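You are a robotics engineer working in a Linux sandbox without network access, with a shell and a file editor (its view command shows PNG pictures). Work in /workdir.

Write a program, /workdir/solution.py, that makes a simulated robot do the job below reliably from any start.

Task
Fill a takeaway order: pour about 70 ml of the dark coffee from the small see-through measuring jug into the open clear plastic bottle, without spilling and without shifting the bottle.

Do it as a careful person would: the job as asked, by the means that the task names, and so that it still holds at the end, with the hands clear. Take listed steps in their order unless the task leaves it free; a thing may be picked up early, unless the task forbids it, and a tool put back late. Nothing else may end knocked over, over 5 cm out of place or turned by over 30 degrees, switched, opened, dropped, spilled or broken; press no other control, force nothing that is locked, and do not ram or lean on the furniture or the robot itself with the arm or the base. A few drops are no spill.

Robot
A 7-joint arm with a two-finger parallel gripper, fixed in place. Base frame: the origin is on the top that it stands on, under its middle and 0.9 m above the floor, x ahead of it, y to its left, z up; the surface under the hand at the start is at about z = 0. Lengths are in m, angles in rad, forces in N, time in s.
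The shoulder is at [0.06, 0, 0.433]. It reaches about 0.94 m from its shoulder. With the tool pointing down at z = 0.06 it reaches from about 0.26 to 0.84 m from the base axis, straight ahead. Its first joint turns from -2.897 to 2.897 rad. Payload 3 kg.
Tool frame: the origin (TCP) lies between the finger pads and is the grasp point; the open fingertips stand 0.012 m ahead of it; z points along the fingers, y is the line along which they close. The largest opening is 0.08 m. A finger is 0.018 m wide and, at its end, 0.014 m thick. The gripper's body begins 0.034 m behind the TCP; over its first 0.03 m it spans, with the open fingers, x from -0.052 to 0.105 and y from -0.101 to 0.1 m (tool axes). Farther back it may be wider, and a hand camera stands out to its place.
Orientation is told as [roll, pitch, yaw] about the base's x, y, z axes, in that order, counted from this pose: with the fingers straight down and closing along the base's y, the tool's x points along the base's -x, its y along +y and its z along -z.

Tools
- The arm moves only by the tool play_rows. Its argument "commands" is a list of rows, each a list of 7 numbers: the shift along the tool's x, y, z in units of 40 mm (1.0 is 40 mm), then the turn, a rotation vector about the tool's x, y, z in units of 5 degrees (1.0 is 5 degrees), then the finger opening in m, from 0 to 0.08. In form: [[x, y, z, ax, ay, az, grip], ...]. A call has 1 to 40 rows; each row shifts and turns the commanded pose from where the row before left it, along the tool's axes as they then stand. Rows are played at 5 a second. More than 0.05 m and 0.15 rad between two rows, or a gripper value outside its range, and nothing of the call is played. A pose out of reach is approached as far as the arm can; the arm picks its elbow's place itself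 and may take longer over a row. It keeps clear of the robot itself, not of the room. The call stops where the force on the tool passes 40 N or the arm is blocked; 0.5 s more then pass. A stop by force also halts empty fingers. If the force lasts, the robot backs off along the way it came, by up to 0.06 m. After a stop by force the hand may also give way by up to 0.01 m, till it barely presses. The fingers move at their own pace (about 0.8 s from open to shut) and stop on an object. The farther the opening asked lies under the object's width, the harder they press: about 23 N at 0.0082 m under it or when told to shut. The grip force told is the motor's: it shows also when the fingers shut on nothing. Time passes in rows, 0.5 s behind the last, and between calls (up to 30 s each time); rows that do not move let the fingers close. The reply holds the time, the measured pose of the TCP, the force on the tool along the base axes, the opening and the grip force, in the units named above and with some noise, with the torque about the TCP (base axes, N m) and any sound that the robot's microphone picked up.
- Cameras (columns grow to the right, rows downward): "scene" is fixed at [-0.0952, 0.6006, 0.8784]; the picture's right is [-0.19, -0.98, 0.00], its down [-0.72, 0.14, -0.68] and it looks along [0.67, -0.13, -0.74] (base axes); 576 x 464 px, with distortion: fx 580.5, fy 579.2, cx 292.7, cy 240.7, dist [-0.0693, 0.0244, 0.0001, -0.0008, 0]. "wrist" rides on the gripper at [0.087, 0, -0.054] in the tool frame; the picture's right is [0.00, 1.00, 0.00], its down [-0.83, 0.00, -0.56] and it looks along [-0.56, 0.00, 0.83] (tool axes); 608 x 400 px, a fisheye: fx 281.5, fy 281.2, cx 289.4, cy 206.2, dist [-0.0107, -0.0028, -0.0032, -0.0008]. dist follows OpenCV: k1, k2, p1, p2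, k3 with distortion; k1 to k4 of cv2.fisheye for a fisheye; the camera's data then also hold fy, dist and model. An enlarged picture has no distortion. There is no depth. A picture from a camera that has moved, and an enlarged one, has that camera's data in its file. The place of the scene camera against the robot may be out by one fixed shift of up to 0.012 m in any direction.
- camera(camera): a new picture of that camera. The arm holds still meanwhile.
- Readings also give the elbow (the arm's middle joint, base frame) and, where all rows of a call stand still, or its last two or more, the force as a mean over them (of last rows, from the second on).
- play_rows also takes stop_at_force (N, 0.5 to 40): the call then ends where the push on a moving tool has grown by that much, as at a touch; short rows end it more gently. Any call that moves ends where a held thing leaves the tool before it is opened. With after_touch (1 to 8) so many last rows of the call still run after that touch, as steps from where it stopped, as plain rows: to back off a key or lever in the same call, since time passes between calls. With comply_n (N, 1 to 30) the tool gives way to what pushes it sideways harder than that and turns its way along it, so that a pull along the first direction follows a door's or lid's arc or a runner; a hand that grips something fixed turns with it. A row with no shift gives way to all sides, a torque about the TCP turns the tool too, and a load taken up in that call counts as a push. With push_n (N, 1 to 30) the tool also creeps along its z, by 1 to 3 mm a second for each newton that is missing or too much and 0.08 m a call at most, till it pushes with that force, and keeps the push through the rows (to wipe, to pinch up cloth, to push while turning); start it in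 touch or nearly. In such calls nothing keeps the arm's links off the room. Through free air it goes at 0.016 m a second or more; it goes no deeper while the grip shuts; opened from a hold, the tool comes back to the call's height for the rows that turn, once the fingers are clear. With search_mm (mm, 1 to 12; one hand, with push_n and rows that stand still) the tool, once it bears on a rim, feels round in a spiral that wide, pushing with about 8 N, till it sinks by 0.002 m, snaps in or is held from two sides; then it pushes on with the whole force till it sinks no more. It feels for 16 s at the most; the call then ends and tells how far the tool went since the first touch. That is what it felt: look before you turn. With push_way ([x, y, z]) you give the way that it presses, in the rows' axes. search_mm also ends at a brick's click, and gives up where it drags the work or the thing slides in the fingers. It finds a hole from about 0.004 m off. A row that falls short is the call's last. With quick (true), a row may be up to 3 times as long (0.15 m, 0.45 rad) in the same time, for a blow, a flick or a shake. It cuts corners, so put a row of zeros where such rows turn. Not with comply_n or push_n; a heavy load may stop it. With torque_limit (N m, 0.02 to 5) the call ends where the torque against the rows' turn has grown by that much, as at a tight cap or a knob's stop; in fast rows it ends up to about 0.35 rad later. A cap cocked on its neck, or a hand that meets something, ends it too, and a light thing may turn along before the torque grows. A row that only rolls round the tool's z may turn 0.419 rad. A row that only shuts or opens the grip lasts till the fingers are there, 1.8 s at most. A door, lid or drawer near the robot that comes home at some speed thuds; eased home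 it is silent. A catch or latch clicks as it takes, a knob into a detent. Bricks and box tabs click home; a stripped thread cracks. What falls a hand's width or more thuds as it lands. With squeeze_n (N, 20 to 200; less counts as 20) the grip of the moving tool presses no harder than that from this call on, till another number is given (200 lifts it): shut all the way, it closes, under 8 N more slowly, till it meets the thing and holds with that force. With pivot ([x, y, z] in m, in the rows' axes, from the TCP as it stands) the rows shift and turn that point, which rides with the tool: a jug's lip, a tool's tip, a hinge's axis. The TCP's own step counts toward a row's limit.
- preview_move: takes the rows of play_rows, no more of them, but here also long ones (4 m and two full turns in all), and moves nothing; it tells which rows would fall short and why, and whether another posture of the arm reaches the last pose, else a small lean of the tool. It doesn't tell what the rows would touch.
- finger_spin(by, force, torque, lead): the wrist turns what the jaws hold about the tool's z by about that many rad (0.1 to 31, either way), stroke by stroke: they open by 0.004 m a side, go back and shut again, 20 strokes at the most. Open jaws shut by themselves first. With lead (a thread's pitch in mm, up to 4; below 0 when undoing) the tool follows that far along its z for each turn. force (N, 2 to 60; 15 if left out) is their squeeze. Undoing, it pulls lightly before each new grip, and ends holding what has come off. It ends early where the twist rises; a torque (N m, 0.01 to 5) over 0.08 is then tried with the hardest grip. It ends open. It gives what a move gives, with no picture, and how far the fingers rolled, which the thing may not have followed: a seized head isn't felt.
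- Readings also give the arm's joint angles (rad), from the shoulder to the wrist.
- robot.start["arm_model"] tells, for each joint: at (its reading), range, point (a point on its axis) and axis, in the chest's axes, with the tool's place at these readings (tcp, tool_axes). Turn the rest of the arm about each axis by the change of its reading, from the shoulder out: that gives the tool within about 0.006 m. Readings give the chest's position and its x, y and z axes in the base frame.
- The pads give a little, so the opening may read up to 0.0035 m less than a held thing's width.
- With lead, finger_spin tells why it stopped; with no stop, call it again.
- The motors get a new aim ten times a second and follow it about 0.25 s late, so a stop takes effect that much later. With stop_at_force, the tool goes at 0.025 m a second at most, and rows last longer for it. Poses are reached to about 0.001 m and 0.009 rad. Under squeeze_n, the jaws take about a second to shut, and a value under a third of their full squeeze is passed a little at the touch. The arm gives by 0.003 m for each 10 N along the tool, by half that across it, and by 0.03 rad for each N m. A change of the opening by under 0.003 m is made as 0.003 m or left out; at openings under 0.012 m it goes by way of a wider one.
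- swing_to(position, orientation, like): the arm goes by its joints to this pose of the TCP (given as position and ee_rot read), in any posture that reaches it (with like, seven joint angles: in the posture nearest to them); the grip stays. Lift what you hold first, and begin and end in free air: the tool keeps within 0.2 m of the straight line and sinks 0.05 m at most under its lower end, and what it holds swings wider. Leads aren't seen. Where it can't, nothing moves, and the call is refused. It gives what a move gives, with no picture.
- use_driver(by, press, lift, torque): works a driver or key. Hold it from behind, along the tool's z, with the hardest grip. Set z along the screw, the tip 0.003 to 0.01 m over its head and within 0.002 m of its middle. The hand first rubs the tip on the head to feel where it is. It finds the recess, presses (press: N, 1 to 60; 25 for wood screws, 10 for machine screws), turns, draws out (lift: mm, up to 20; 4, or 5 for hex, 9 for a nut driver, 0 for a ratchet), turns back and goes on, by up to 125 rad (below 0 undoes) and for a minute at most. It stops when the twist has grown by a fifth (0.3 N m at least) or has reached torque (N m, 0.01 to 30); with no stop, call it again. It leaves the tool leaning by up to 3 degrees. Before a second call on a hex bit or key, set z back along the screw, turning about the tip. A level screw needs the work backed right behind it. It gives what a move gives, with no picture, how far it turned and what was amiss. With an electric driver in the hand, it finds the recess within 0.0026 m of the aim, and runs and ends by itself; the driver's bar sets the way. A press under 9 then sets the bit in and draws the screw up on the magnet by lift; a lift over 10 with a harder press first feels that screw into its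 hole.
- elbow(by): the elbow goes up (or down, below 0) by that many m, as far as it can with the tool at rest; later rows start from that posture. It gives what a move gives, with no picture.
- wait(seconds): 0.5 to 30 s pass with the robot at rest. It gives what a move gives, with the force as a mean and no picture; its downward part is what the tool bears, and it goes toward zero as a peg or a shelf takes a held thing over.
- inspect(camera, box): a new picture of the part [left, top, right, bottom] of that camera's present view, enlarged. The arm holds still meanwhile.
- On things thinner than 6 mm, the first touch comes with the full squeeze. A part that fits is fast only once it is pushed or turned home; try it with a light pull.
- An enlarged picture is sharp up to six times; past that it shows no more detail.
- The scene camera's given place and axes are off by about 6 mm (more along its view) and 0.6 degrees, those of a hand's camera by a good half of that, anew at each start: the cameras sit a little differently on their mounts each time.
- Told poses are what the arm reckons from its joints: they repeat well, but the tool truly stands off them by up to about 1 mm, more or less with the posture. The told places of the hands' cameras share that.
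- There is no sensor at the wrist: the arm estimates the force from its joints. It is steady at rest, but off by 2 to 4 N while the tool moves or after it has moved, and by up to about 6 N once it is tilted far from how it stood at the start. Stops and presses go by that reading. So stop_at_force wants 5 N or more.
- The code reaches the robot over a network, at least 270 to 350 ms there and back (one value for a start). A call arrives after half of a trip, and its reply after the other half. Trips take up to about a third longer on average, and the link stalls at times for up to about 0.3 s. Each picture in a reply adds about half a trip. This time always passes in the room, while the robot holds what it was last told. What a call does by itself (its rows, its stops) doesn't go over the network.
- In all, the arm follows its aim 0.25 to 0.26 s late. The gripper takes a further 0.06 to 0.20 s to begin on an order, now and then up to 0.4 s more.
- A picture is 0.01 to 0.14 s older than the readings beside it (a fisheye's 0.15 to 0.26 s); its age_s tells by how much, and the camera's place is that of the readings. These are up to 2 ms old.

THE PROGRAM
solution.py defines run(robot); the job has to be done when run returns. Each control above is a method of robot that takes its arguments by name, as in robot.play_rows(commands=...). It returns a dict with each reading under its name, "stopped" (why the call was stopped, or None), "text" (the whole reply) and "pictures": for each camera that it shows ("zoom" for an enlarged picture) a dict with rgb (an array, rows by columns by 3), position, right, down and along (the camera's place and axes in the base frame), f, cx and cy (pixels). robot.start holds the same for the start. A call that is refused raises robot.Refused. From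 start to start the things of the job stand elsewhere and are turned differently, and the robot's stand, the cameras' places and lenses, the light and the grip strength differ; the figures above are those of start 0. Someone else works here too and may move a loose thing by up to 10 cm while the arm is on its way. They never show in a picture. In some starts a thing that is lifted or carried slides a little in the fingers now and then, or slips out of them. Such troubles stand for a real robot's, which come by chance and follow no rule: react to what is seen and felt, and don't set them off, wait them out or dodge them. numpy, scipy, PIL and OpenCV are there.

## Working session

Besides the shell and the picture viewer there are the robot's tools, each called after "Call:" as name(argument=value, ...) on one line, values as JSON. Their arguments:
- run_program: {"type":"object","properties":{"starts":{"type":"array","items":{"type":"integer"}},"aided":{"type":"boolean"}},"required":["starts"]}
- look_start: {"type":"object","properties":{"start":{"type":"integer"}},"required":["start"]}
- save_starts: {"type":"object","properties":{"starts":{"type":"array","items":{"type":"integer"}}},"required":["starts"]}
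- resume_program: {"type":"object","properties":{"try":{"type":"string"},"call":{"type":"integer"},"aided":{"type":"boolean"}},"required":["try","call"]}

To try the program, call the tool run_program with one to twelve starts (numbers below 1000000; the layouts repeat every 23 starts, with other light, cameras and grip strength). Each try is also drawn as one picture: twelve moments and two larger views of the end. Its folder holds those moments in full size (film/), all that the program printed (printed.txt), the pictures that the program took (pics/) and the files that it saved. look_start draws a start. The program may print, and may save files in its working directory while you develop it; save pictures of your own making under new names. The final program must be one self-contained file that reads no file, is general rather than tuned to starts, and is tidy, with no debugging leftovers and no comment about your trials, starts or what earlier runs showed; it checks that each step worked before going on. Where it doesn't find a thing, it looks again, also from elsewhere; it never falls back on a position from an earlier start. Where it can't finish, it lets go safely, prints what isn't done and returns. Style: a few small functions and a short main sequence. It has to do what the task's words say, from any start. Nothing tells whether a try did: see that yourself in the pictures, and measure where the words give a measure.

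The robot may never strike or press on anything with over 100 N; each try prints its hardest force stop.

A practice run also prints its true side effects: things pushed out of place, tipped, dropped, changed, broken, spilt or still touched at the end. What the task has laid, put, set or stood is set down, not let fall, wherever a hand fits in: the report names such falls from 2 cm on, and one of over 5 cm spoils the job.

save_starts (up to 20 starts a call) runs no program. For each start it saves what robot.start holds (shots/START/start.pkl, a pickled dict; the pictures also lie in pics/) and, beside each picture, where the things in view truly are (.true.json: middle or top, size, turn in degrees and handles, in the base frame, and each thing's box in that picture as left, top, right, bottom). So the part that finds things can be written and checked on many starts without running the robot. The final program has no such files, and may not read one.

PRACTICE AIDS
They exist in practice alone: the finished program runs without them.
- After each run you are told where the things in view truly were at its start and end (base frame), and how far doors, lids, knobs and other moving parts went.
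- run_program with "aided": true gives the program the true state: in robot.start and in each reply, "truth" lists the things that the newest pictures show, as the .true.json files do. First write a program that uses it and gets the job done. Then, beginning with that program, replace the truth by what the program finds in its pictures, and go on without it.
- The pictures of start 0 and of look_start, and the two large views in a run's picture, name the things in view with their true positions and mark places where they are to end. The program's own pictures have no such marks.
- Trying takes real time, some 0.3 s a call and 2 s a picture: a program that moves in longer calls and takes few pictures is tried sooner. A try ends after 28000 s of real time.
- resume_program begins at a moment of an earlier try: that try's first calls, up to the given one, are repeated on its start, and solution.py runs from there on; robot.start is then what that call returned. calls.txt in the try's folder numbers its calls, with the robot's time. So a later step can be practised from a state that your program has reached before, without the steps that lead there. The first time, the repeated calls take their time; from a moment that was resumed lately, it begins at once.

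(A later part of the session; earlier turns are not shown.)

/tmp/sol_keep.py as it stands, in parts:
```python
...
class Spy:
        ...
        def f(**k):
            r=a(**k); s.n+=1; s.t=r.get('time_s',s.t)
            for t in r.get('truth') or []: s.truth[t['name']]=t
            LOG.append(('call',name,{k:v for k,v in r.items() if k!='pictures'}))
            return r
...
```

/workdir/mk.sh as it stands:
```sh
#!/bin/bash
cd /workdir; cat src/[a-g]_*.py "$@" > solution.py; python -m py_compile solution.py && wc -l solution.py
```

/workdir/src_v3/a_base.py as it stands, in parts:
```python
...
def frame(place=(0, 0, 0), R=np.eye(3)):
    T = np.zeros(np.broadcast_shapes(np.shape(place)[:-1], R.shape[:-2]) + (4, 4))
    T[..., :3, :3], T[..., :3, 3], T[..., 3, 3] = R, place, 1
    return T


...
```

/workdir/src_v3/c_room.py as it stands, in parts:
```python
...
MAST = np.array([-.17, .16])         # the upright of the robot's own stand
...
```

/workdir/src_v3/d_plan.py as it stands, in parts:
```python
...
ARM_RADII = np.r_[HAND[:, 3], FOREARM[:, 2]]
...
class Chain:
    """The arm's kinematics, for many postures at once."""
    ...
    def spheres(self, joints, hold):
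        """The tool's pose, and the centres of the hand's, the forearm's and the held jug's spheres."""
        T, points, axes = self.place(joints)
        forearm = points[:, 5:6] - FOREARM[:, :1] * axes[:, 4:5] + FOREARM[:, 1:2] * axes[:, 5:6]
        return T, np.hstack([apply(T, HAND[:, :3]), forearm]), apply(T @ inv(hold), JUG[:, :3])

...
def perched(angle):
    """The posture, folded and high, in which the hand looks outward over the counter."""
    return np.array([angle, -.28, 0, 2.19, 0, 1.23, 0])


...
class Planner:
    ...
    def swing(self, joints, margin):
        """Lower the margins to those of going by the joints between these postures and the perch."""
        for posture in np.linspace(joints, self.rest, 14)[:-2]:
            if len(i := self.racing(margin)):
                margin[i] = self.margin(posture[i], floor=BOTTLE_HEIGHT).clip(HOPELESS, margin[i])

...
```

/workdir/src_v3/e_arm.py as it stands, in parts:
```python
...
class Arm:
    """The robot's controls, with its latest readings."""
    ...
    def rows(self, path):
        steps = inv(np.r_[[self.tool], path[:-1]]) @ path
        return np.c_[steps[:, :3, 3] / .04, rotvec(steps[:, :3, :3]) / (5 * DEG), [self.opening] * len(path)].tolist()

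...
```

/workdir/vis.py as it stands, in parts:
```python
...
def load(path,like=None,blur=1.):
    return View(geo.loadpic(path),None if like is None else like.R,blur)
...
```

```bash
cd /workdir; cat runs/029_start10/printed.txt; cat runs/028_start10/printed.txt; cat t_sight.py; cat lib.py; ls shots | tr '\n' ' '
```

```text
[1, 0, 0] would fall short: row 3, 4, 5, 6, 7, 8 (row 3: the arm would meet the robot's body; short by 0.02 m and 0.0 rad; another posture of the arm reaches the last pose)
[0, 1, 0] would fall short: row 6, 7, 8 (row 6: the arm would meet the robot's body; short by 0.024 m and 0.0 rad; another posture of the arm reaches the last pose)
[0, 0, 1] would fall short: row 6, 7, 8 (row 6: the arm would meet the robot's body; short by 0.02 m and 0.0 rad; no clear posture reaches the last pose from here; it does with the tool turned by [0.0, -0.262, 0.0] rad about the base axes)
[0, 0, -1] every row is in reach
[1, 1, 0] would fall short: row 6, 7, 8 (row 6: the arm would meet the robot's body; short by 0.022 m and 0.0 rad; another posture of the arm reaches the last pose)
[1, -1, 0] would fall short: row 6, 7, 8 (row 6: the arm would meet the robot's body; short by 0.016 m and 0.0 rad; another posture of the arm reaches the last pose)
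[0, -1, 0] would fall short: row 2, 3, 4, 5, 6, 7, 8 (row 2: the arm would meet the robot's body; short by 0.009 m and 0.0 rad; no clear posture reaches the last pose from here)
[-0.15, 0, 0, 0, 0, 0, 0] a move was refused: it found no way there; nothing moved
[0, 0.15, 0, 0, 0, 0, 0] a move was refused: it found no way there; nothing moved
[0, 0, -0.15, 0, 0, 0, 0] a move was refused: it found no way there; nothing moved
[-0.5, 0, 0, 0, 0, 0, 0] a move was refused: it found no way there; nothing moved
after small swing 0.3 a move was refused: it found no way there; nothing moved
after small swing 0.9 a move was refused: it found no way there; nothing moved
position: [-0.0688, 0.3864, 0.5089] | joint angles: [0.126, -1.545, 0.88, 2.222, 1.086, 2.086, 0.908] | elbow: [-0.26, 0.0239, 0.4941] | out of reach, approached as far as the arm can: row 4 (row 4: the arm would meet the robot's body; short by 0.01 m and 0.0 rad) | joints allow a turn about the tool's z of: [1.222, 0.0]
0 swing 0.3 a move was refused: it found no way there; nothing moved
0 swing 0.9 a move was refused: it found no way there; nothing moved
position: [-0.0477, 0.3864, 0.5084] | joint angles: [-0.075, -1.723, 0.791, 2.217, 1.169, 2.272, 0.763] | elbow: [-0.2559, 0.083, 0.443] | out of reach, approached as far as the arm can: row 2 (row 2: the arm would meet the robot's body; short by 0.019 m and 0.0 rad) | joints allow a turn about the tool's z of: [1.222, 0.0]
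1 swing 0.3 a move was refused: it found no way there; nothing moved
1 swing 0.9 a move was refused: it found no way there; nothing moved
position: [-0.0479, 0.3864, 0.5084] | joint angles: [-0.075, -1.723, 0.791, 2.217, 1.169, 2.272, 0.764] | elbow: [-0.2559, 0.083, 0.443] | out of reach, approached as far as the arm can: row 1 (row 1: the arm would meet the robot's body; short by 0.02 m and 0.0 rad) | joints allow a turn about the tool's z of: [1.222, 0.0]
2 swing 0.3 a move was refused: it found no way there; nothing moved
2 swing 0.9 a move was refused: it found no way there; nothing moved
position: [-0.0479, 0.3864, 0.5084] | joint angles: [-0.075, -1.723, 0.791, 2.217, 1.169, 2.272, 0.764] | elbow: [-0.2559, 0.083, 0.443] | out of reach, approached as far as the arm can: row 1 (row 1: the arm would meet the robot's body; short by 0.02 m and 0.0 rad) | joints allow a turn about the tool's z of: [1.222, 0.0]
3 swing 0.3 a move was refused: it found no way there; nothing moved
3 swing 0.9 a move was refused: it found no way there; nothing moved
Traceback (most recent call last):
  File "solution.py", line 986, in run
    print(d,short(robot.preview_move(commands=arm.rows(path))))
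            ~~~~~^^^^^^^^^^^^^^^^^^^^^^^^^^^^^^^^^^^^^^^^^^^^^
  File "solution.py", line 979, in short
    def short(t): return ' | '.join(l for l in t.split('\n') if not l.startswith(('force','torque','grip','finger','chest','time','ee_rot')))[:330]
                                               ^^^^^^^
AttributeError: 'dict' object has no attribute 'split'
from t_plan import *
for s in sorted(S):
    sc,pl=setup(s); st=pickle.load(open(f'shots/{s%23}/start.pkl','rb')); v=View(st['pictures']['scene'],np.eye(4)); neck=sc.bottle+.152*UP
    P=pl.plans(key_of(sc.jug)); out=[]
    for p in P[:1]+P[5:6]+P[20:21]:
        q=p.posture[None]; hold=pose(p.grip)@DOWN; way=way_in(p.origin,p.grip,p.rise); r=[]
        for T in pose(between(way,[6,2]))@DOWN: q=pl.chain.follow(q,T)
        lips=np.r_[between(p.carry,[6,14,14]),pouring(sc.bottle,p.carry[-1,3],np.linspace(p.carry[-1,4],60*DEG,8))]
        for k,T in enumerate(pose(lips)@frame(-LIP)@hold):
            q=pl.chain.follow(q,T)
            if k in(0,5,19,33,41):
                T,points,axes=pl.chain.place(q)
                c=np.hstack([apply(T,HAND[:,:3]),points[:,5:6]-FOREARM[:,:1]*axes[:,4:5],apply(T@inv(hold),JUG[:,:3])])[0]; rad=np.r_[HAND[:,3],FOREARM[:,1],JUG[:,3]]
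                d=(v.place-neck)/norm(v.place-neck); t=np.maximum((c-neck)@d,0); r.append(round(100*(norm(c-neck-t[:,None]*d,axis=1)-rad).min()))
        out.append(r)
    print(s%23,v.place.round(2),v.pixels(neck).round(),out)
import pickle,time,sys,glob,json,os
import geo; from mont import mont; from trueroom import true_things,true_height
for f in sorted(glob.glob('/workdir/src/[a-f]_*.py')): exec(compile(open(f).read(),f,'exec'))
np.set_printoptions(precision=3,suppress=True,linewidth=150)
CAMAX=np.array([[0,1,0],[-.826,0,-.564],[-.564,0,.826]]).T; CAM=np.array([.087,0,-.054])
def loadv(path,like=None):
    pic=geo.loadpic(path)
    if like is None:
        R=Rotation.from_matrix(np.array([pic['right'],pic['down'],pic['along']]).T@CAMAX.T).as_matrix()
        return View(pic,frame(pic['position']-R@CAM,R))
    return View(pic,like.tool)
def loadrun(d):
    out={}; last=None
    for f in sorted(glob.glob(d+'/pics/*.png')):
        n=f.split('/')[-1][:-4]
        if 'wrist' in n: last=out[n]=loadv(f)
        elif 'zoom' in n: out[n]=loadv(f,last)
    return out
def draw(v,sc=None,parts=('rim','handle','coffee','neck'),k=1.,gain=.6):
    im=cv2.resize((255*(v.pic['rgb']/255.)**gain).astype(np.uint8) if hasattr(v,'pic') else (255*(v.picture['rgb']/255.)**gain).astype(np.uint8),None,fx=k,fy=k)
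    if sc is not None:
      for c,col in zip(parts,[(255,0,0),(0,255,0),(0,160,255),(255,0,255)]):
        for u in (v.pixels(sc.outline(c),sc.mount)+.5)*k-.5:
            if 0<=u[0]<im.shape[1]-1 and 0<=u[1]<im.shape[0]-1: im[int(round(u[1])),int(round(u[0]))]=col
    return im
RUNS={int(d.split('start')[1]):d for d in sorted(glob.glob('/workdir/runs/01[2-4]_start*'))}
def yaw_of(T): return np.arctan2(T[1,0],T[0,0])
def held_views(d):
    """(view, scene, q) for each wrist picture after the plan"""
    L=pickle.load(open(d+'/log.pkl','rb')); files=sorted(f for f in glob.glob(d+'/pics/*.png') if '000_' not in f); out=[]; k=-1; planned=False; truth=None
    for e in L:
        if e[0]=='call':
            if 'position' in e[2]: tool=frame(e[2]['position'],Rotation.from_euler('xyz',e[2]['ee_rot']).as_matrix()@LEVEL)
            if e[1] in('camera','inspect'):
                k+=1; out.append(dict(file=files[k],tool=tool,planned=planned,truth={t['name']:t for t in e[2].get('truth') or []}))
        elif e[0]=='fit': out[-1].update(scene=Scene(**e[2]),q=e[3],ml=e[4])
        elif e[0]=='plan': planned=True
    for o in out: o['view']=View(geo.loadpic(o['file']),o['tool'])
    return out
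def all_views(d):
    """every picture of a logged run with the last fit made on it"""
    L=pickle.load(open(d+'/log.pkl','rb')); files=sorted(f for f in glob.glob(d+'/pics/*.png') if '000_' not in f); out=[]; k=-1; n=0; tool=None; held=False
    for e in L:
        if e[0]=='call':
            n+=1
            if 'position' in e[2]: tool=frame(e[2]['position'],Rotation.from_euler('xyz',e[2]['ee_rot']).as_matrix()@LEVEL)
            if e[1] in('camera','inspect'):
                k+=1; out.append(dict(n=n,file=files[k] if k<len(files) else None,tool=tool,truth={t['name']:t for t in e[2].get('truth') or []}))
        elif e[0]=='fit': out[-1].update(scene=Scene(**e[2]),q=e[3],ml=e[4],parts=e[1])
        elif e[0]=='held': out[-1].update(key=e[1],hold=e[2],t=e[4])
    return out
def vw(o): return View(geo.loadpic(o['file']),o['tool'])
0 1 10 11 12 13 14 15 16 17 18 19 2 20 21 22 23 24 25 26 27 28 29 3 30 31 32 33 34 35 36 37 38 39 4 5 6 7 8 9 
```

```bash
cd /workdir; python - <<'E'
import pickle,glob,numpy as np
np.set_printoptions(precision=2,suppress=True,linewidth=200)
for s in sorted(int(x.split('/')[1]) for x in glob.glob('shots/*/start.pkl')):
    st=pickle.load(open(f'shots/{s}/start.pkl','rb'))
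    print(s,np.array(st['position']),np.array(st['joint angles']),np.array(st['elbow']),np.array(st['pictures']['scene']['position']))
E
```

```text
0 [0.23 0.31 0.43] [ 1.04 -0.61  0.02  2.65  0.01  1.1   1.05] [ 0.   -0.1   0.74] [-0.1   0.6   0.88]
1 [0.39 0.16 0.46] [ 0.43 -0.58  0.02  2.56  0.01  1.16  0.44] [-0.04 -0.04  0.74] [-0.37  0.34  0.69]
2 [0.19 0.42 0.42] [ 1.25 -0.3   0.03  2.43  0.01  1.01  1.27] [ 0.05 -0.01  0.76] [-0.34  0.74  0.72]
3 [0.07 0.45 0.43] [ 1.14 -0.32  0.39  2.39  0.13  1.05  1.44] [ 0.02 -0.01  0.76] [-0.27  0.32  0.73]
4 [0.18 0.36 0.42] [ 1.22 -0.5   0.03  2.59  0.01  1.05  1.24] [ 0.03 -0.07  0.75] [ 0.46 -0.01  0.77]
5 [0.51 0.15 0.41] [ 0.28 -0.19  0.05  2.34  0.01  0.99  0.32] [0.08 0.01 0.76] [0.19 0.99 0.89]
6 [0.   0.48 0.45] [ 1.05 -0.27  0.6   2.25  0.16  1.11  1.56] [0.01 0.01 0.76] [-0.45  1.02  1.09]
7 [ 0.44 -0.03  0.45] [-0.04 -0.54 -0.03  2.56 -0.01  1.12 -0.06] [-0.03  0.    0.75] [0.17 0.46 0.91]
8 [0.36 0.32 0.42] [ 0.79 -0.32  0.03  2.43  0.01  1.02  0.81] [ 0.05 -0.01  0.76] [-0.24  0.6   0.82]
9 [0.29 0.31 0.49] [ 0.9  -0.52  0.03  2.44  0.02  1.23  0.92] [ 0.   -0.07  0.75] [-0.24  0.47  0.81]
10 [-0.14  0.39  0.51] [ 0.77 -0.83  0.96  2.23  0.65  1.49  1.48] [-0.13 -0.09  0.68] [0.09 1.06 0.87]
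11 [0.14 0.44 0.49] [ 1.35 -0.35  0.04  2.29  0.01  1.2   1.39] [ 0.05 -0.03  0.76] [-0.25  0.71  0.72]
12 [0.36 0.4  0.42] [ 1.45 -0.15 -0.5   2.24 -0.09  1.04  1.  ] [0.1  0.02 0.76] [-0.19  1.31  0.84]
13 [0.38 0.26 0.43] [ 0.67 -0.4   0.02  2.51  0.01  1.04  0.69] [ 0.02 -0.03  0.76] [-0.35  0.47  0.72]
14 [0.3  0.45 0.41] [ 1.02 -0.1   0.05  2.23  0.01  1.    1.07] [0.08 0.05 0.76] [-0.19  0.55  0.9 ]
15 [0.02 0.45 0.4 ] [ 0.95 -0.32  0.68  2.41  0.23  1.    1.47] [-0.   -0.    0.75] [-0.44  0.92  0.95]
16 [0.41 0.25 0.42] [ 0.66 -0.33 -0.04  2.45 -0.01  1.02  0.63] [ 0.04 -0.02  0.76] [-0.32  0.5   0.64]
17 [-0.01  0.44  0.46] [ 0.96 -0.45  0.69  2.35  0.31  1.17  1.48] [-0.03 -0.04  0.74] [0.46 0.83 0.87]
18 [0.23 0.41 0.47] [ 1.14 -0.33  0.03  2.32  0.01  1.16  1.17] [ 0.05 -0.02  0.76] [0.19 0.86 0.84]
19 [0.17 0.45 0.5 ] [ 1.28 -0.29  0.05  2.2   0.02  1.23  1.32] [ 0.05 -0.01  0.76] [-0.04  0.96  0.68]
20 [-0.12  0.47  0.41] [ 0.99 -0.17  0.91  2.25  0.16  1.    1.81] [0.   0.03 0.75] [-0.4   0.96  0.79]
21 [0.2  0.42 0.44] [ 1.22 -0.33  0.04  2.41  0.01  1.06  1.25] [ 0.05 -0.02  0.76] [-0.26  0.59  0.85]
22 [0.44 0.21 0.48] [ 0.47 -0.39  0.04  2.35  0.01  1.18  0.5 ] [ 0.02 -0.02  0.76] [0.47 0.96 0.88]
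23 [0.38 0.17 0.47] [ 0.45 -0.62  0.03  2.54  0.02  1.21  0.47] [-0.05 -0.05  0.74] [-0.1   0.63  0.9 ]
24 [0.45 0.25 0.51] [ 0.53 -0.29  0.04  2.19  0.01  1.25  0.56] [ 0.05 -0.    0.76] [-0.35  0.46  0.74]
25 [0.24 0.3  0.41] [ 1.02 -0.61  0.01  2.7   0.01  1.05  1.03] [ 0.   -0.1   0.74] [-0.17  0.36  0.89]
26 [0.21 0.38 0.5 ] [ 1.15 -0.47  0.04  2.38  0.02  1.23  1.18] [ 0.03 -0.06  0.75] [-0.02  0.78  0.85]
27 [0.23 0.49 0.43] [ 1.19 -0.09  0.05  2.19  0.01  1.04  1.23] [0.08 0.05 0.75] [0.4  1.03 0.74]
28 [0.42 0.27 0.43] [ 0.61 -0.29  0.03  2.39  0.01  1.04  0.64] [ 0.05 -0.    0.76] [-0.26  0.53  0.81]
29 [0.33 0.36 0.47] [ 0.89 -0.31  0.03  2.31  0.01  1.15  0.92] [ 0.05 -0.01  0.76] [-0.11  0.6   0.86]
30 [0.48 0.04 0.43] [ 0.05 -0.36  0.05  2.46  0.02  1.04  0.09] [0.02 0.   0.76] [0.23 0.59 0.86]
31 [0.24 0.34 0.48] [ 1.05 -0.55  0.03  2.48  0.02  1.21  1.07] [ 0.01 -0.08  0.75] [-0.29  0.62  0.76]
32 [0.13 0.47 0.41] [ 1.33 -0.21  0.1   2.35  0.02  1.    1.41] [0.06 0.02 0.76] [-0.15  0.89  0.74]
33 [0.35 0.25 0.42] [ 0.68 -0.48  0.02  2.6   0.01  1.03  0.69] [ 0.   -0.04  0.75] [0.1  1.03 0.8 ]
34 [0.35 0.34 0.49] [ 1.17 -0.37 -0.27  2.29 -0.1   1.21  0.95] [ 0.07 -0.04  0.76] [0.08 1.   0.76]
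35 [0.33 0.33 0.47] [-0.25 -0.75  0.93  2.35  0.59  1.35  0.37] [-0.1   0.11  0.7 ] [-0.37  0.76  0.65]
36 [0.18 0.5  0.5 ] [ 1.26 -0.15  0.07  2.05  0.01  1.23  1.32] [0.07 0.03 0.76] [-0.31  1.14  0.94]
37 [0.47 0.29 0.46] [ 0.57 -0.14  0.05  2.15  0.01  1.13  0.61] [0.09 0.02 0.76] [-0.08  0.82  0.92]
38 [0.22 0.39 0.46] [ 1.14 -0.41  0.04  2.41  0.02  1.14  1.17] [ 0.04 -0.04  0.76] [-0.2   0.66  0.81]
39 [0.25 0.45 0.44] [ 1.12 -0.17  0.05  2.24  0.01  1.07  1.17] [0.07 0.03 0.76] [-0.06  0.79  0.82]
```

```bash
cd /workdir; cat > x_mast.py <<'E'
def run(robot):
    arm=Arm(robot); np.set_printoptions(precision=3,suppress=True,linewidth=200)
    def short(t): return ' | '.join(l for l in t.split('\n') if not l.startswith(('force','torque','grip','finger','chest','time','ee_rot')))[:330]
    def tryswing(tag):
        for a in (.9,):
            try: arm.swing(perched(a)); print(tag,'swing ok',a); return True
            except Trouble as t: print(tag,'swing',a,str(t)[:80])
    for k in range(2):
        arm.reply=robot.elbow(by=.1); print(short(arm.reply['text']))
        if tryswing('elbow'): return
    for d in ([0,.1,0],[0,0,-.1],[0,.05,-.05]):
        arm.reply=robot.play_rows(commands=arm.rows(frame(np.linspace(.25,1,4)[:,None]*d)@arm.tool)); print(d,short(arm.reply['text']))
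        if tryswing('rows'): return
        arm.reply=robot.elbow(by=.1); print(short(arm.reply['text']))
        if tryswing('elbow'): return
E
./mk.sh x_mast.py
```

```text
991 solution.py
```

Call:
run_program(starts=[10], aided=true)

```text
start 10: the program ran to its end; ended at 15 s after 16 calls; force stops 0; side effects: none; picture: runs/030_start10/film.png
truly, at the start (base frame, m): measuring jug middle [0.399, 0.466, 0.061], turned -177.0 degrees; takeaway bottle middle [0.143, 0.691, 0.084], turned 136.0 degrees
truly, at the end (base frame, m): measuring jug middle [0.399, 0.466, 0.061], turned -177.0 degrees; takeaway bottle middle [0.143, 0.691, 0.084], turned 136.0 degrees
position: [-0.1389, 0.3864, 0.5088] | joint angles: [0.773, -0.829, 0.962, 2.229, 0.653, 1.491, 1.482] | elbow: [-0.131, -0.0918, 0.681] | out of reach, approached as far as the arm can: row 1
elbow swing 0.9 a move was refused: it found no way there; nothing moved
position: [-0.1389, 0.3864, 0.5088] | joint angles: [0.773, -0.829, 0.962, 2.229, 0.653, 1.491, 1.482] | elbow: [-0.131, -0.0918, 0.681] | out of reach, approached as far as the arm can: row 1
elbow swing 0.9 a move was refused: it found no way there; nothing moved
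[0, 0.1, 0] position: [-0.1392, 0.4866, 0.5091] | joint angles: [0.126, -1.187, 1.143, 1.899, 1.054, 1.819, 1.218] | elbow: [-0.227, 0.04, 0.583] | joints allow a turn about the tool's z of: [0.873, -0.175]
rows swing 0.9 a move was refused: it found no way there; nothing moved
position: [-0.139, 0.4863, 0.5091] | joint angles: [0.127, -1.189, 1.141, 1.902, 1.054, 1.817, 1.218] | elbow: [-0.228, 0.039, 0.5831] | out of reach, approached as far as the arm can: row 1
elbow swing 0.9 a move was refused: it found no way there; nothing moved
[0, 0, -0.1] position: [-0.139, 0.4858, 0.4086] | joint angles: [0.18, -1.281, 1.283, 2.077, 1.178, 1.672, 1.182] | elbow: [-0.2459, 0.0249, 0.546] | joints allow a turn about the tool's z of: [0.873, -1.222]
rows swing 0.9 a move was refused: it found no way there; nothing moved
position: [-0.1387, 0.4858, 0.409] | joint angles: [0.209, -1.182, 1.314, 2.084, 1.108, 1.59, 1.213] | elbow: [-0.2351, 0.019, 0.5719] | out of reach, approached as far as the arm can: row 1
elbow swing 0.9 a move was refused: it found no way there; nothing moved
[0, 0.05, -0.05] position: [-0.1393, 0.5366, 0.3586] | joint angles: [0.052, -1.187, 1.473, 1.976, 1.178, 1.508, 1.213] | elbow: [-0.234, 0.0669, 0.559] | joints allow a turn about the tool's z of: [0.873, -0.873]
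rows swing 0.9 a move was refused: it found no way there; nothing moved
position: [-0.1389, 0.5365, 0.3592] | joint angles: [0.065, -1.08, 1.518, 1.984, 1.1, 1.424, 1.244] | elbow: [-0.2212, 0.0649, 0.586] | out of reach, approached as far as the arm can: row 1
elbow swing 0.9 a move was refused: it found no way there; nothing moved
```

View /workdir/runs/030_start10/film.png

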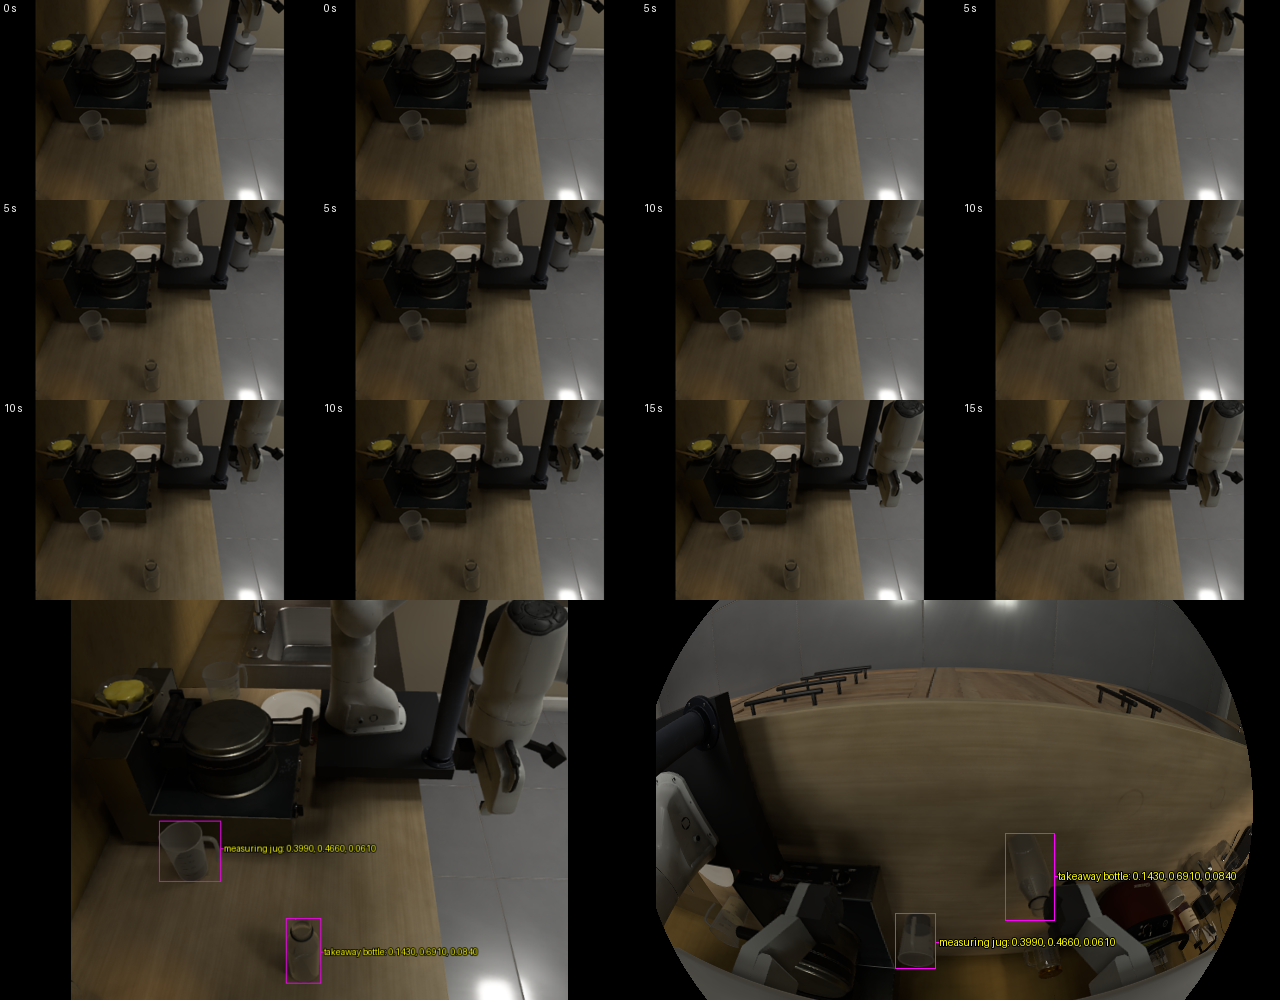

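```bash
cd /workdir; python - <<'E'
from lib import *
st=pickle.load(open('shots/10/start.pkl','rb')); ch=Chain(st)
q=np.array(st['joint angles'])
def rep(q):
    T,arm,_=ch.spheres(q[None],np.eye(4)); 
    g=norm(arm[0,:,:2]-MAST,axis=1)-ARM_RADII
    print(q.round(2),T[0,:3,3],'gap %.3f'%g.min(),arm[0,g.argmin()],'top',(arm[0,:,2]+ARM_RADII).max().round(2))
def line(a,b,n=5):
    for x in np.linspace(a,b,n+1)[1:]: rep(x)
    print()
rep(q)
a=q.copy(); a[3]=.7
b=perched(.9); b[3]=.7
line(q,a);line(a,b);line(b,perched(.9))
E
cat > x_mast.py <<'E'
def run(robot):
    arm=Arm(robot); np.set_printoptions(precision=3,suppress=True,linewidth=200)
    def short(t): return ' | '.join(l for l in t.split('\n') if not l.startswith(('force','torque','grip','finger','chest','time','ee_rot')))[:330]
    q=np.array(arm.reply['joint angles'])
    a=q.copy(); a[3]=.8
    b=perched(.9); b[3]=.8
    for attempt in range(2):
      try:
        for x in (a,b,perched(.9)):
            arm.swing(x,3); print(short(arm.reply['text']))
        return
      except Trouble as t:
        print(t); a[0]+=.3
E
./mk.sh x_mast.py
```

```text
[ 0.77 -0.83  0.96  2.23  0.65  1.49  1.48] [-0.139  0.387  0.509] gap -0.005 [-0.198  0.113  0.731] top 0.82
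[ 0.77 -0.83  0.96  1.92  0.65  1.49  1.48] [-0.229  0.404  0.628] gap 0.043 [-0.234  0.08   0.777] top 0.93
[ 0.77 -0.83  0.96  1.62  0.65  1.49  1.48] [-0.319  0.376  0.746] gap 0.058 [-0.28   0.207  0.888] top 1.03
[ 0.77 -0.83  0.96  1.31  0.65  1.49  1.48] [-0.401  0.305  0.85 ] gap 0.103 [-0.329  0.116  0.949] top 1.1
[ 0.77 -0.83  0.96  1.01  0.65  1.49  1.48] [-0.466  0.197  0.933] gap 0.182 [-0.36   0.006  0.986] top 1.13
[ 0.77 -0.83  0.96  0.7   0.65  1.49  1.48] [-0.509  0.063  0.985] gap 0.248 [-0.161 -0.168  0.718] top 1.14

[ 0.8  -0.72  0.77  0.7   0.52  1.44  1.19] [-0.377  0.118  1.094] gap 0.134 [-0.307  0.064  1.056] top 1.2
[ 0.82 -0.61  0.58  0.7   0.39  1.39  0.89] [-0.225  0.165  1.171] gap 0.022 [-0.161  0.105  1.133] top 1.25
[ 0.85 -0.5   0.38  0.7   0.26  1.33  0.59] [-0.065  0.2    1.214] gap 0.002 [-0.136  0.146  1.249] top 1.28
[ 0.87 -0.39  0.19  0.7   0.13  1.28  0.3 ] [0.093 0.22  1.227] gap 0.097 [-0.05   0.052  1.144] top 1.29
[ 0.9  -0.28  0.    0.7   0.    1.23  0.  ] [0.238 0.224 1.215] gap 0.157 [0.02  0.089 1.08 ] top 1.29

[ 0.9  -0.28  0.    1.    0.    1.23  0.  ] [0.313 0.319 1.109] gap 0.190 [0.061 0.122 1.005] top 1.25
[ 0.9  -0.28  0.    1.3   0.    1.23  0.  ] [0.365 0.385 0.971] gap 0.200 [ 0.046 -0.018  0.848] top 1.18
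[ 0.9  -0.28  0.    1.59  0.    1.23  0.  ] [0.39  0.416 0.815] gap 0.200 [0.062 0.003 0.848] top 1.08
[ 0.9  -0.28  0.    1.89  0.    1.23  0.  ] [0.386 0.411 0.654] gap 0.204 [0.078 0.023 0.841] top 0.95
[ 0.9  -0.28  0.    2.19  0.    1.23  0.  ] [0.352 0.368 0.503] gap 0.208 [0.092 0.04  0.826] top 0.91

989 solution.py
```

Call:
run_program(starts=[10], aided=true)

```text
start 10: the program ran to its end; ended at 16 s after 9 calls; force stops 0; side effects: none; picture: runs/031_start10/film.png
truly, at the start (base frame, m): measuring jug middle [0.399, 0.466, 0.061], turned -177.0 degrees; takeaway bottle middle [0.143, 0.691, 0.084], turned 136.0 degrees
truly, at the end (base frame, m): measuring jug middle [0.399, 0.466, 0.061], turned -177.0 degrees; takeaway bottle middle [0.143, 0.691, 0.084], turned 136.0 degrees; pastry brush middle [0.587, 0.293, 0.319], turned 12.0 degrees; butter lump middle [0.547, 0.229, 0.31], turned -90.0 degrees; waffle iron lid middle [0.361, 0.232, 0.227], turned to -0.0 degrees (shut 0.0, open 86.0); steel dish middle [0.552, 0.252, 0.3], turned -90.0 degrees; waffle iron middle [0.392, 0.232, 0.14], turned -90.0 degrees
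truly, parts that move: waffle iron lid turns from 0 (shut) to 86 (open) degrees: -0 at the start, -0 to -0 on the way, -0 at the end
position: [-0.4976, 0.1095, 0.9716] | joint angles: [0.773, -0.819, 0.979, 0.791, 0.632, 1.492, 1.492] | elbow: [-0.13, -0.09, 0.6831]
position: [0.2661, 0.2592, 1.1832] | joint angles: [0.846, -0.276, 0.019, 0.794, 0.044, 1.234, -0.014] | elbow: [0.054, -0.004, 0.7599]
position: [0.3516, 0.3678, 0.5023] | joint angles: [0.869, -0.281, 0.03, 2.192, 0.007, 1.23, 0.0] | elbow: [0.053, -0.0049, 0.7599]
```

```bash
cd /workdir; for d in runs/02[2-7]_*; do echo $d; python - $d <<'E'
import sys,pickle,numpy as np
try: L=pickle.load(open(sys.argv[1]+'/log.pkl','rb'))
except Exception as e: print(e); sys.exit()
out=[]
for e in L:
    if e[0]=='plan': out.append('|')
    if e[0]=='fit' and e[1]==['neck']: out.append('%.2f(%.0f,%.0f)'%(e[3][0],*(e[2]['bottle'][:2]*1000)))
print(' '.join(out))
E
done; cat t_plan.py; cat t_neck.py
```

```text
runs/022_start73
| 0.83(459,535)
runs/023_start73
| 0.83(459,535) 0.84(459,535) 0.85(459,535) 0.85(459,535) 0.85(459,535) 0.84(459,535)
runs/024_start200
| 0.85(225,584) 0.85(225,584) | 0.85(225,584) 0.85(225,584) 0.85(225,584) 0.85(225,584) | 0.85(225,584) | 0.85(225,584) 0.85(225,584) 0.85(225,584) 0.85(225,584) 0.85(225,584) 0.85(225,584) | 0.85(225,584) 0.85(225,584) 0.85(225,584) 0.85(225,584) 0.85(225,584) 0.85(225,584) 0.84(225,584) 0.86(225,584)
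runs/024_start201
| 0.81(317,619) 0.81(317,619) 0.81(317,619) 0.79(317,619) 0.79(317,619) | 0.81(317,619) 0.81(317,619) 0.81(317,619) 0.81(317,619) 0.80(317,619) 0.81(317,619) 0.79(317,619) 0.82(317,619) 0.81(317,619)
runs/025_start210
| 0.77(220,606) | 0.77(220,606) | 0.77(220,606) 0.77(220,606) 0.77(220,606) | 0.77(220,606) 0.77(220,606) 0.77(220,606) | 0.77(220,606) 0.77(220,606) 0.77(220,606) 0.77(220,606) 0.74(220,606) 0.76(220,606) 0.75(220,606) 0.74(220,606)
runs/026_start213
| 0.70(426,777)
runs/027_start233
| 0.68(225,594) 0.68(225,594) 0.68(225,594) 0.68(225,594) 0.68(225,594) 0.68(225,594) | 0.68(225,594) 0.68(225,594) 0.68(225,594) | 0.68(225,594) | 0.68(225,594) 0.68(225,594) 0.68(225,594) 0.68(225,594) 0.68(225,594) 0.68(225,594) | 0.69(225,594) 0.69(225,594) 0.69(225,594) 0.69(225,594) 0.69(225,594) 0.69(225,594)
runs/027_start236
| 0.73(450,782) 0.76(450,782) 0.75(450,782) | 0.74(450,782) 0.76(450,782) 0.75(450,782) 0.76(450,782) | 0.74(450,782) 0.75(450,782) 0.76(450,782) 0.76(450,782) 0.75(450,782) | 0.73(450,782) 0.75(450,782) 0.75(450,782) 0.75(450,782) | 0.73(450,782) 0.75(450,782) 0.75(450,782) 0.75(450,782) 0.75(450,782) 0.75(450,782)
from lib import *
S=pickle.load(open('S.pkl','rb'))
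def setup(s,true=False):
    d,corner,h=S[s]; sc=Scene(**d); room=Room.__new__(Room); room.corner=corner
    if true: h=true_height(s,*(corner[:2,None,None]+np.mgrid[:120,:120]*CELL))/CELL
    room.distance=CELL*(ndi.distance_transform_edt(np.arange(90)>=h[...,None])-.5)
    st=pickle.load(open(f'shots/{s%23}/start.pkl','rb')); pl=Planner(Chain(st),np.array(st['pictures']['scene']['position'])); pl.brief(room,sc,sc.jug[:3,3],sc.ml-70); return sc,pl
def key_of(T): return np.r_[T[:2,3],0,yaw_of(T),0]
def d(p): return '%s%s%d/%d s%.0f m%.0f'%('P' if p.goal is None else 'M','rim' if p.grip[0]>-.05 else '',round(p.grip[3]/DEG),round(-p.grip[4]/DEG),p.score*1000,p.margin*1000)+' h%.0f'%(100*(p.carry[1:4,2].max()-.121))
def one(s):
    sc,pl=setup(s,bool(os.environ.get('TRUE'))); t=time.time(); here=key_of(sc.jug); p=pl.best(here); line='%2d %.0fs '%(s%23,time.time()-t)+d(p)
    if p.score<.008:
        l=pl.best(here,roam=1); f=pl.best(here,l.origin); line+=' || later '+d(l)+' by %.2f m %.0f deg'%(norm((l.origin-here)[:2]),(l.origin[3]-here[3])/DEG)+' | first '+d(f)
    print(line,flush=True)
if __name__=='__main__':
  for s in sorted(S):
    if len(sys.argv)>1 and str(s%23) not in sys.argv[1:]: continue
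    for rep in range(int(os.environ.get('REP',1))): one(s)
from lib import *
for d,n in (('runs/019_start73',24),('runs/019_start70',24),('runs/018_start105',26)):
    O=[o for o in all_views(d) if o.get('parts')==['neck']]; o=O[0]; v=vw(o); true=O[-1]['scene'].bottle; rng=np.random.default_rng(0); res=[]
    for k in range(12):
        s,q=refit(Scene(np.eye(4),true+[*rng.uniform(-.016,.016,2),0],np.zeros(6)),[(v,'neck')],(.025,.008,.002),bottle=.03); res.append('%.2f/%.1f'%(q[0],1000*norm(s.bottle-true)))
    print(*res); res=[]
    for k in range(12):
        a=rng.uniform(0,7); p=true+rng.uniform(.012,.06)*outward(a); s,q=refit(Scene(np.eye(4),p,np.zeros(6)),[(v,'neck')],(.004,.002,.002),bottle=.03); res.append('%.2f/%.1f'%(q[0],1000*norm(s.bottle-p)))
    print(' wrong',*res)
```

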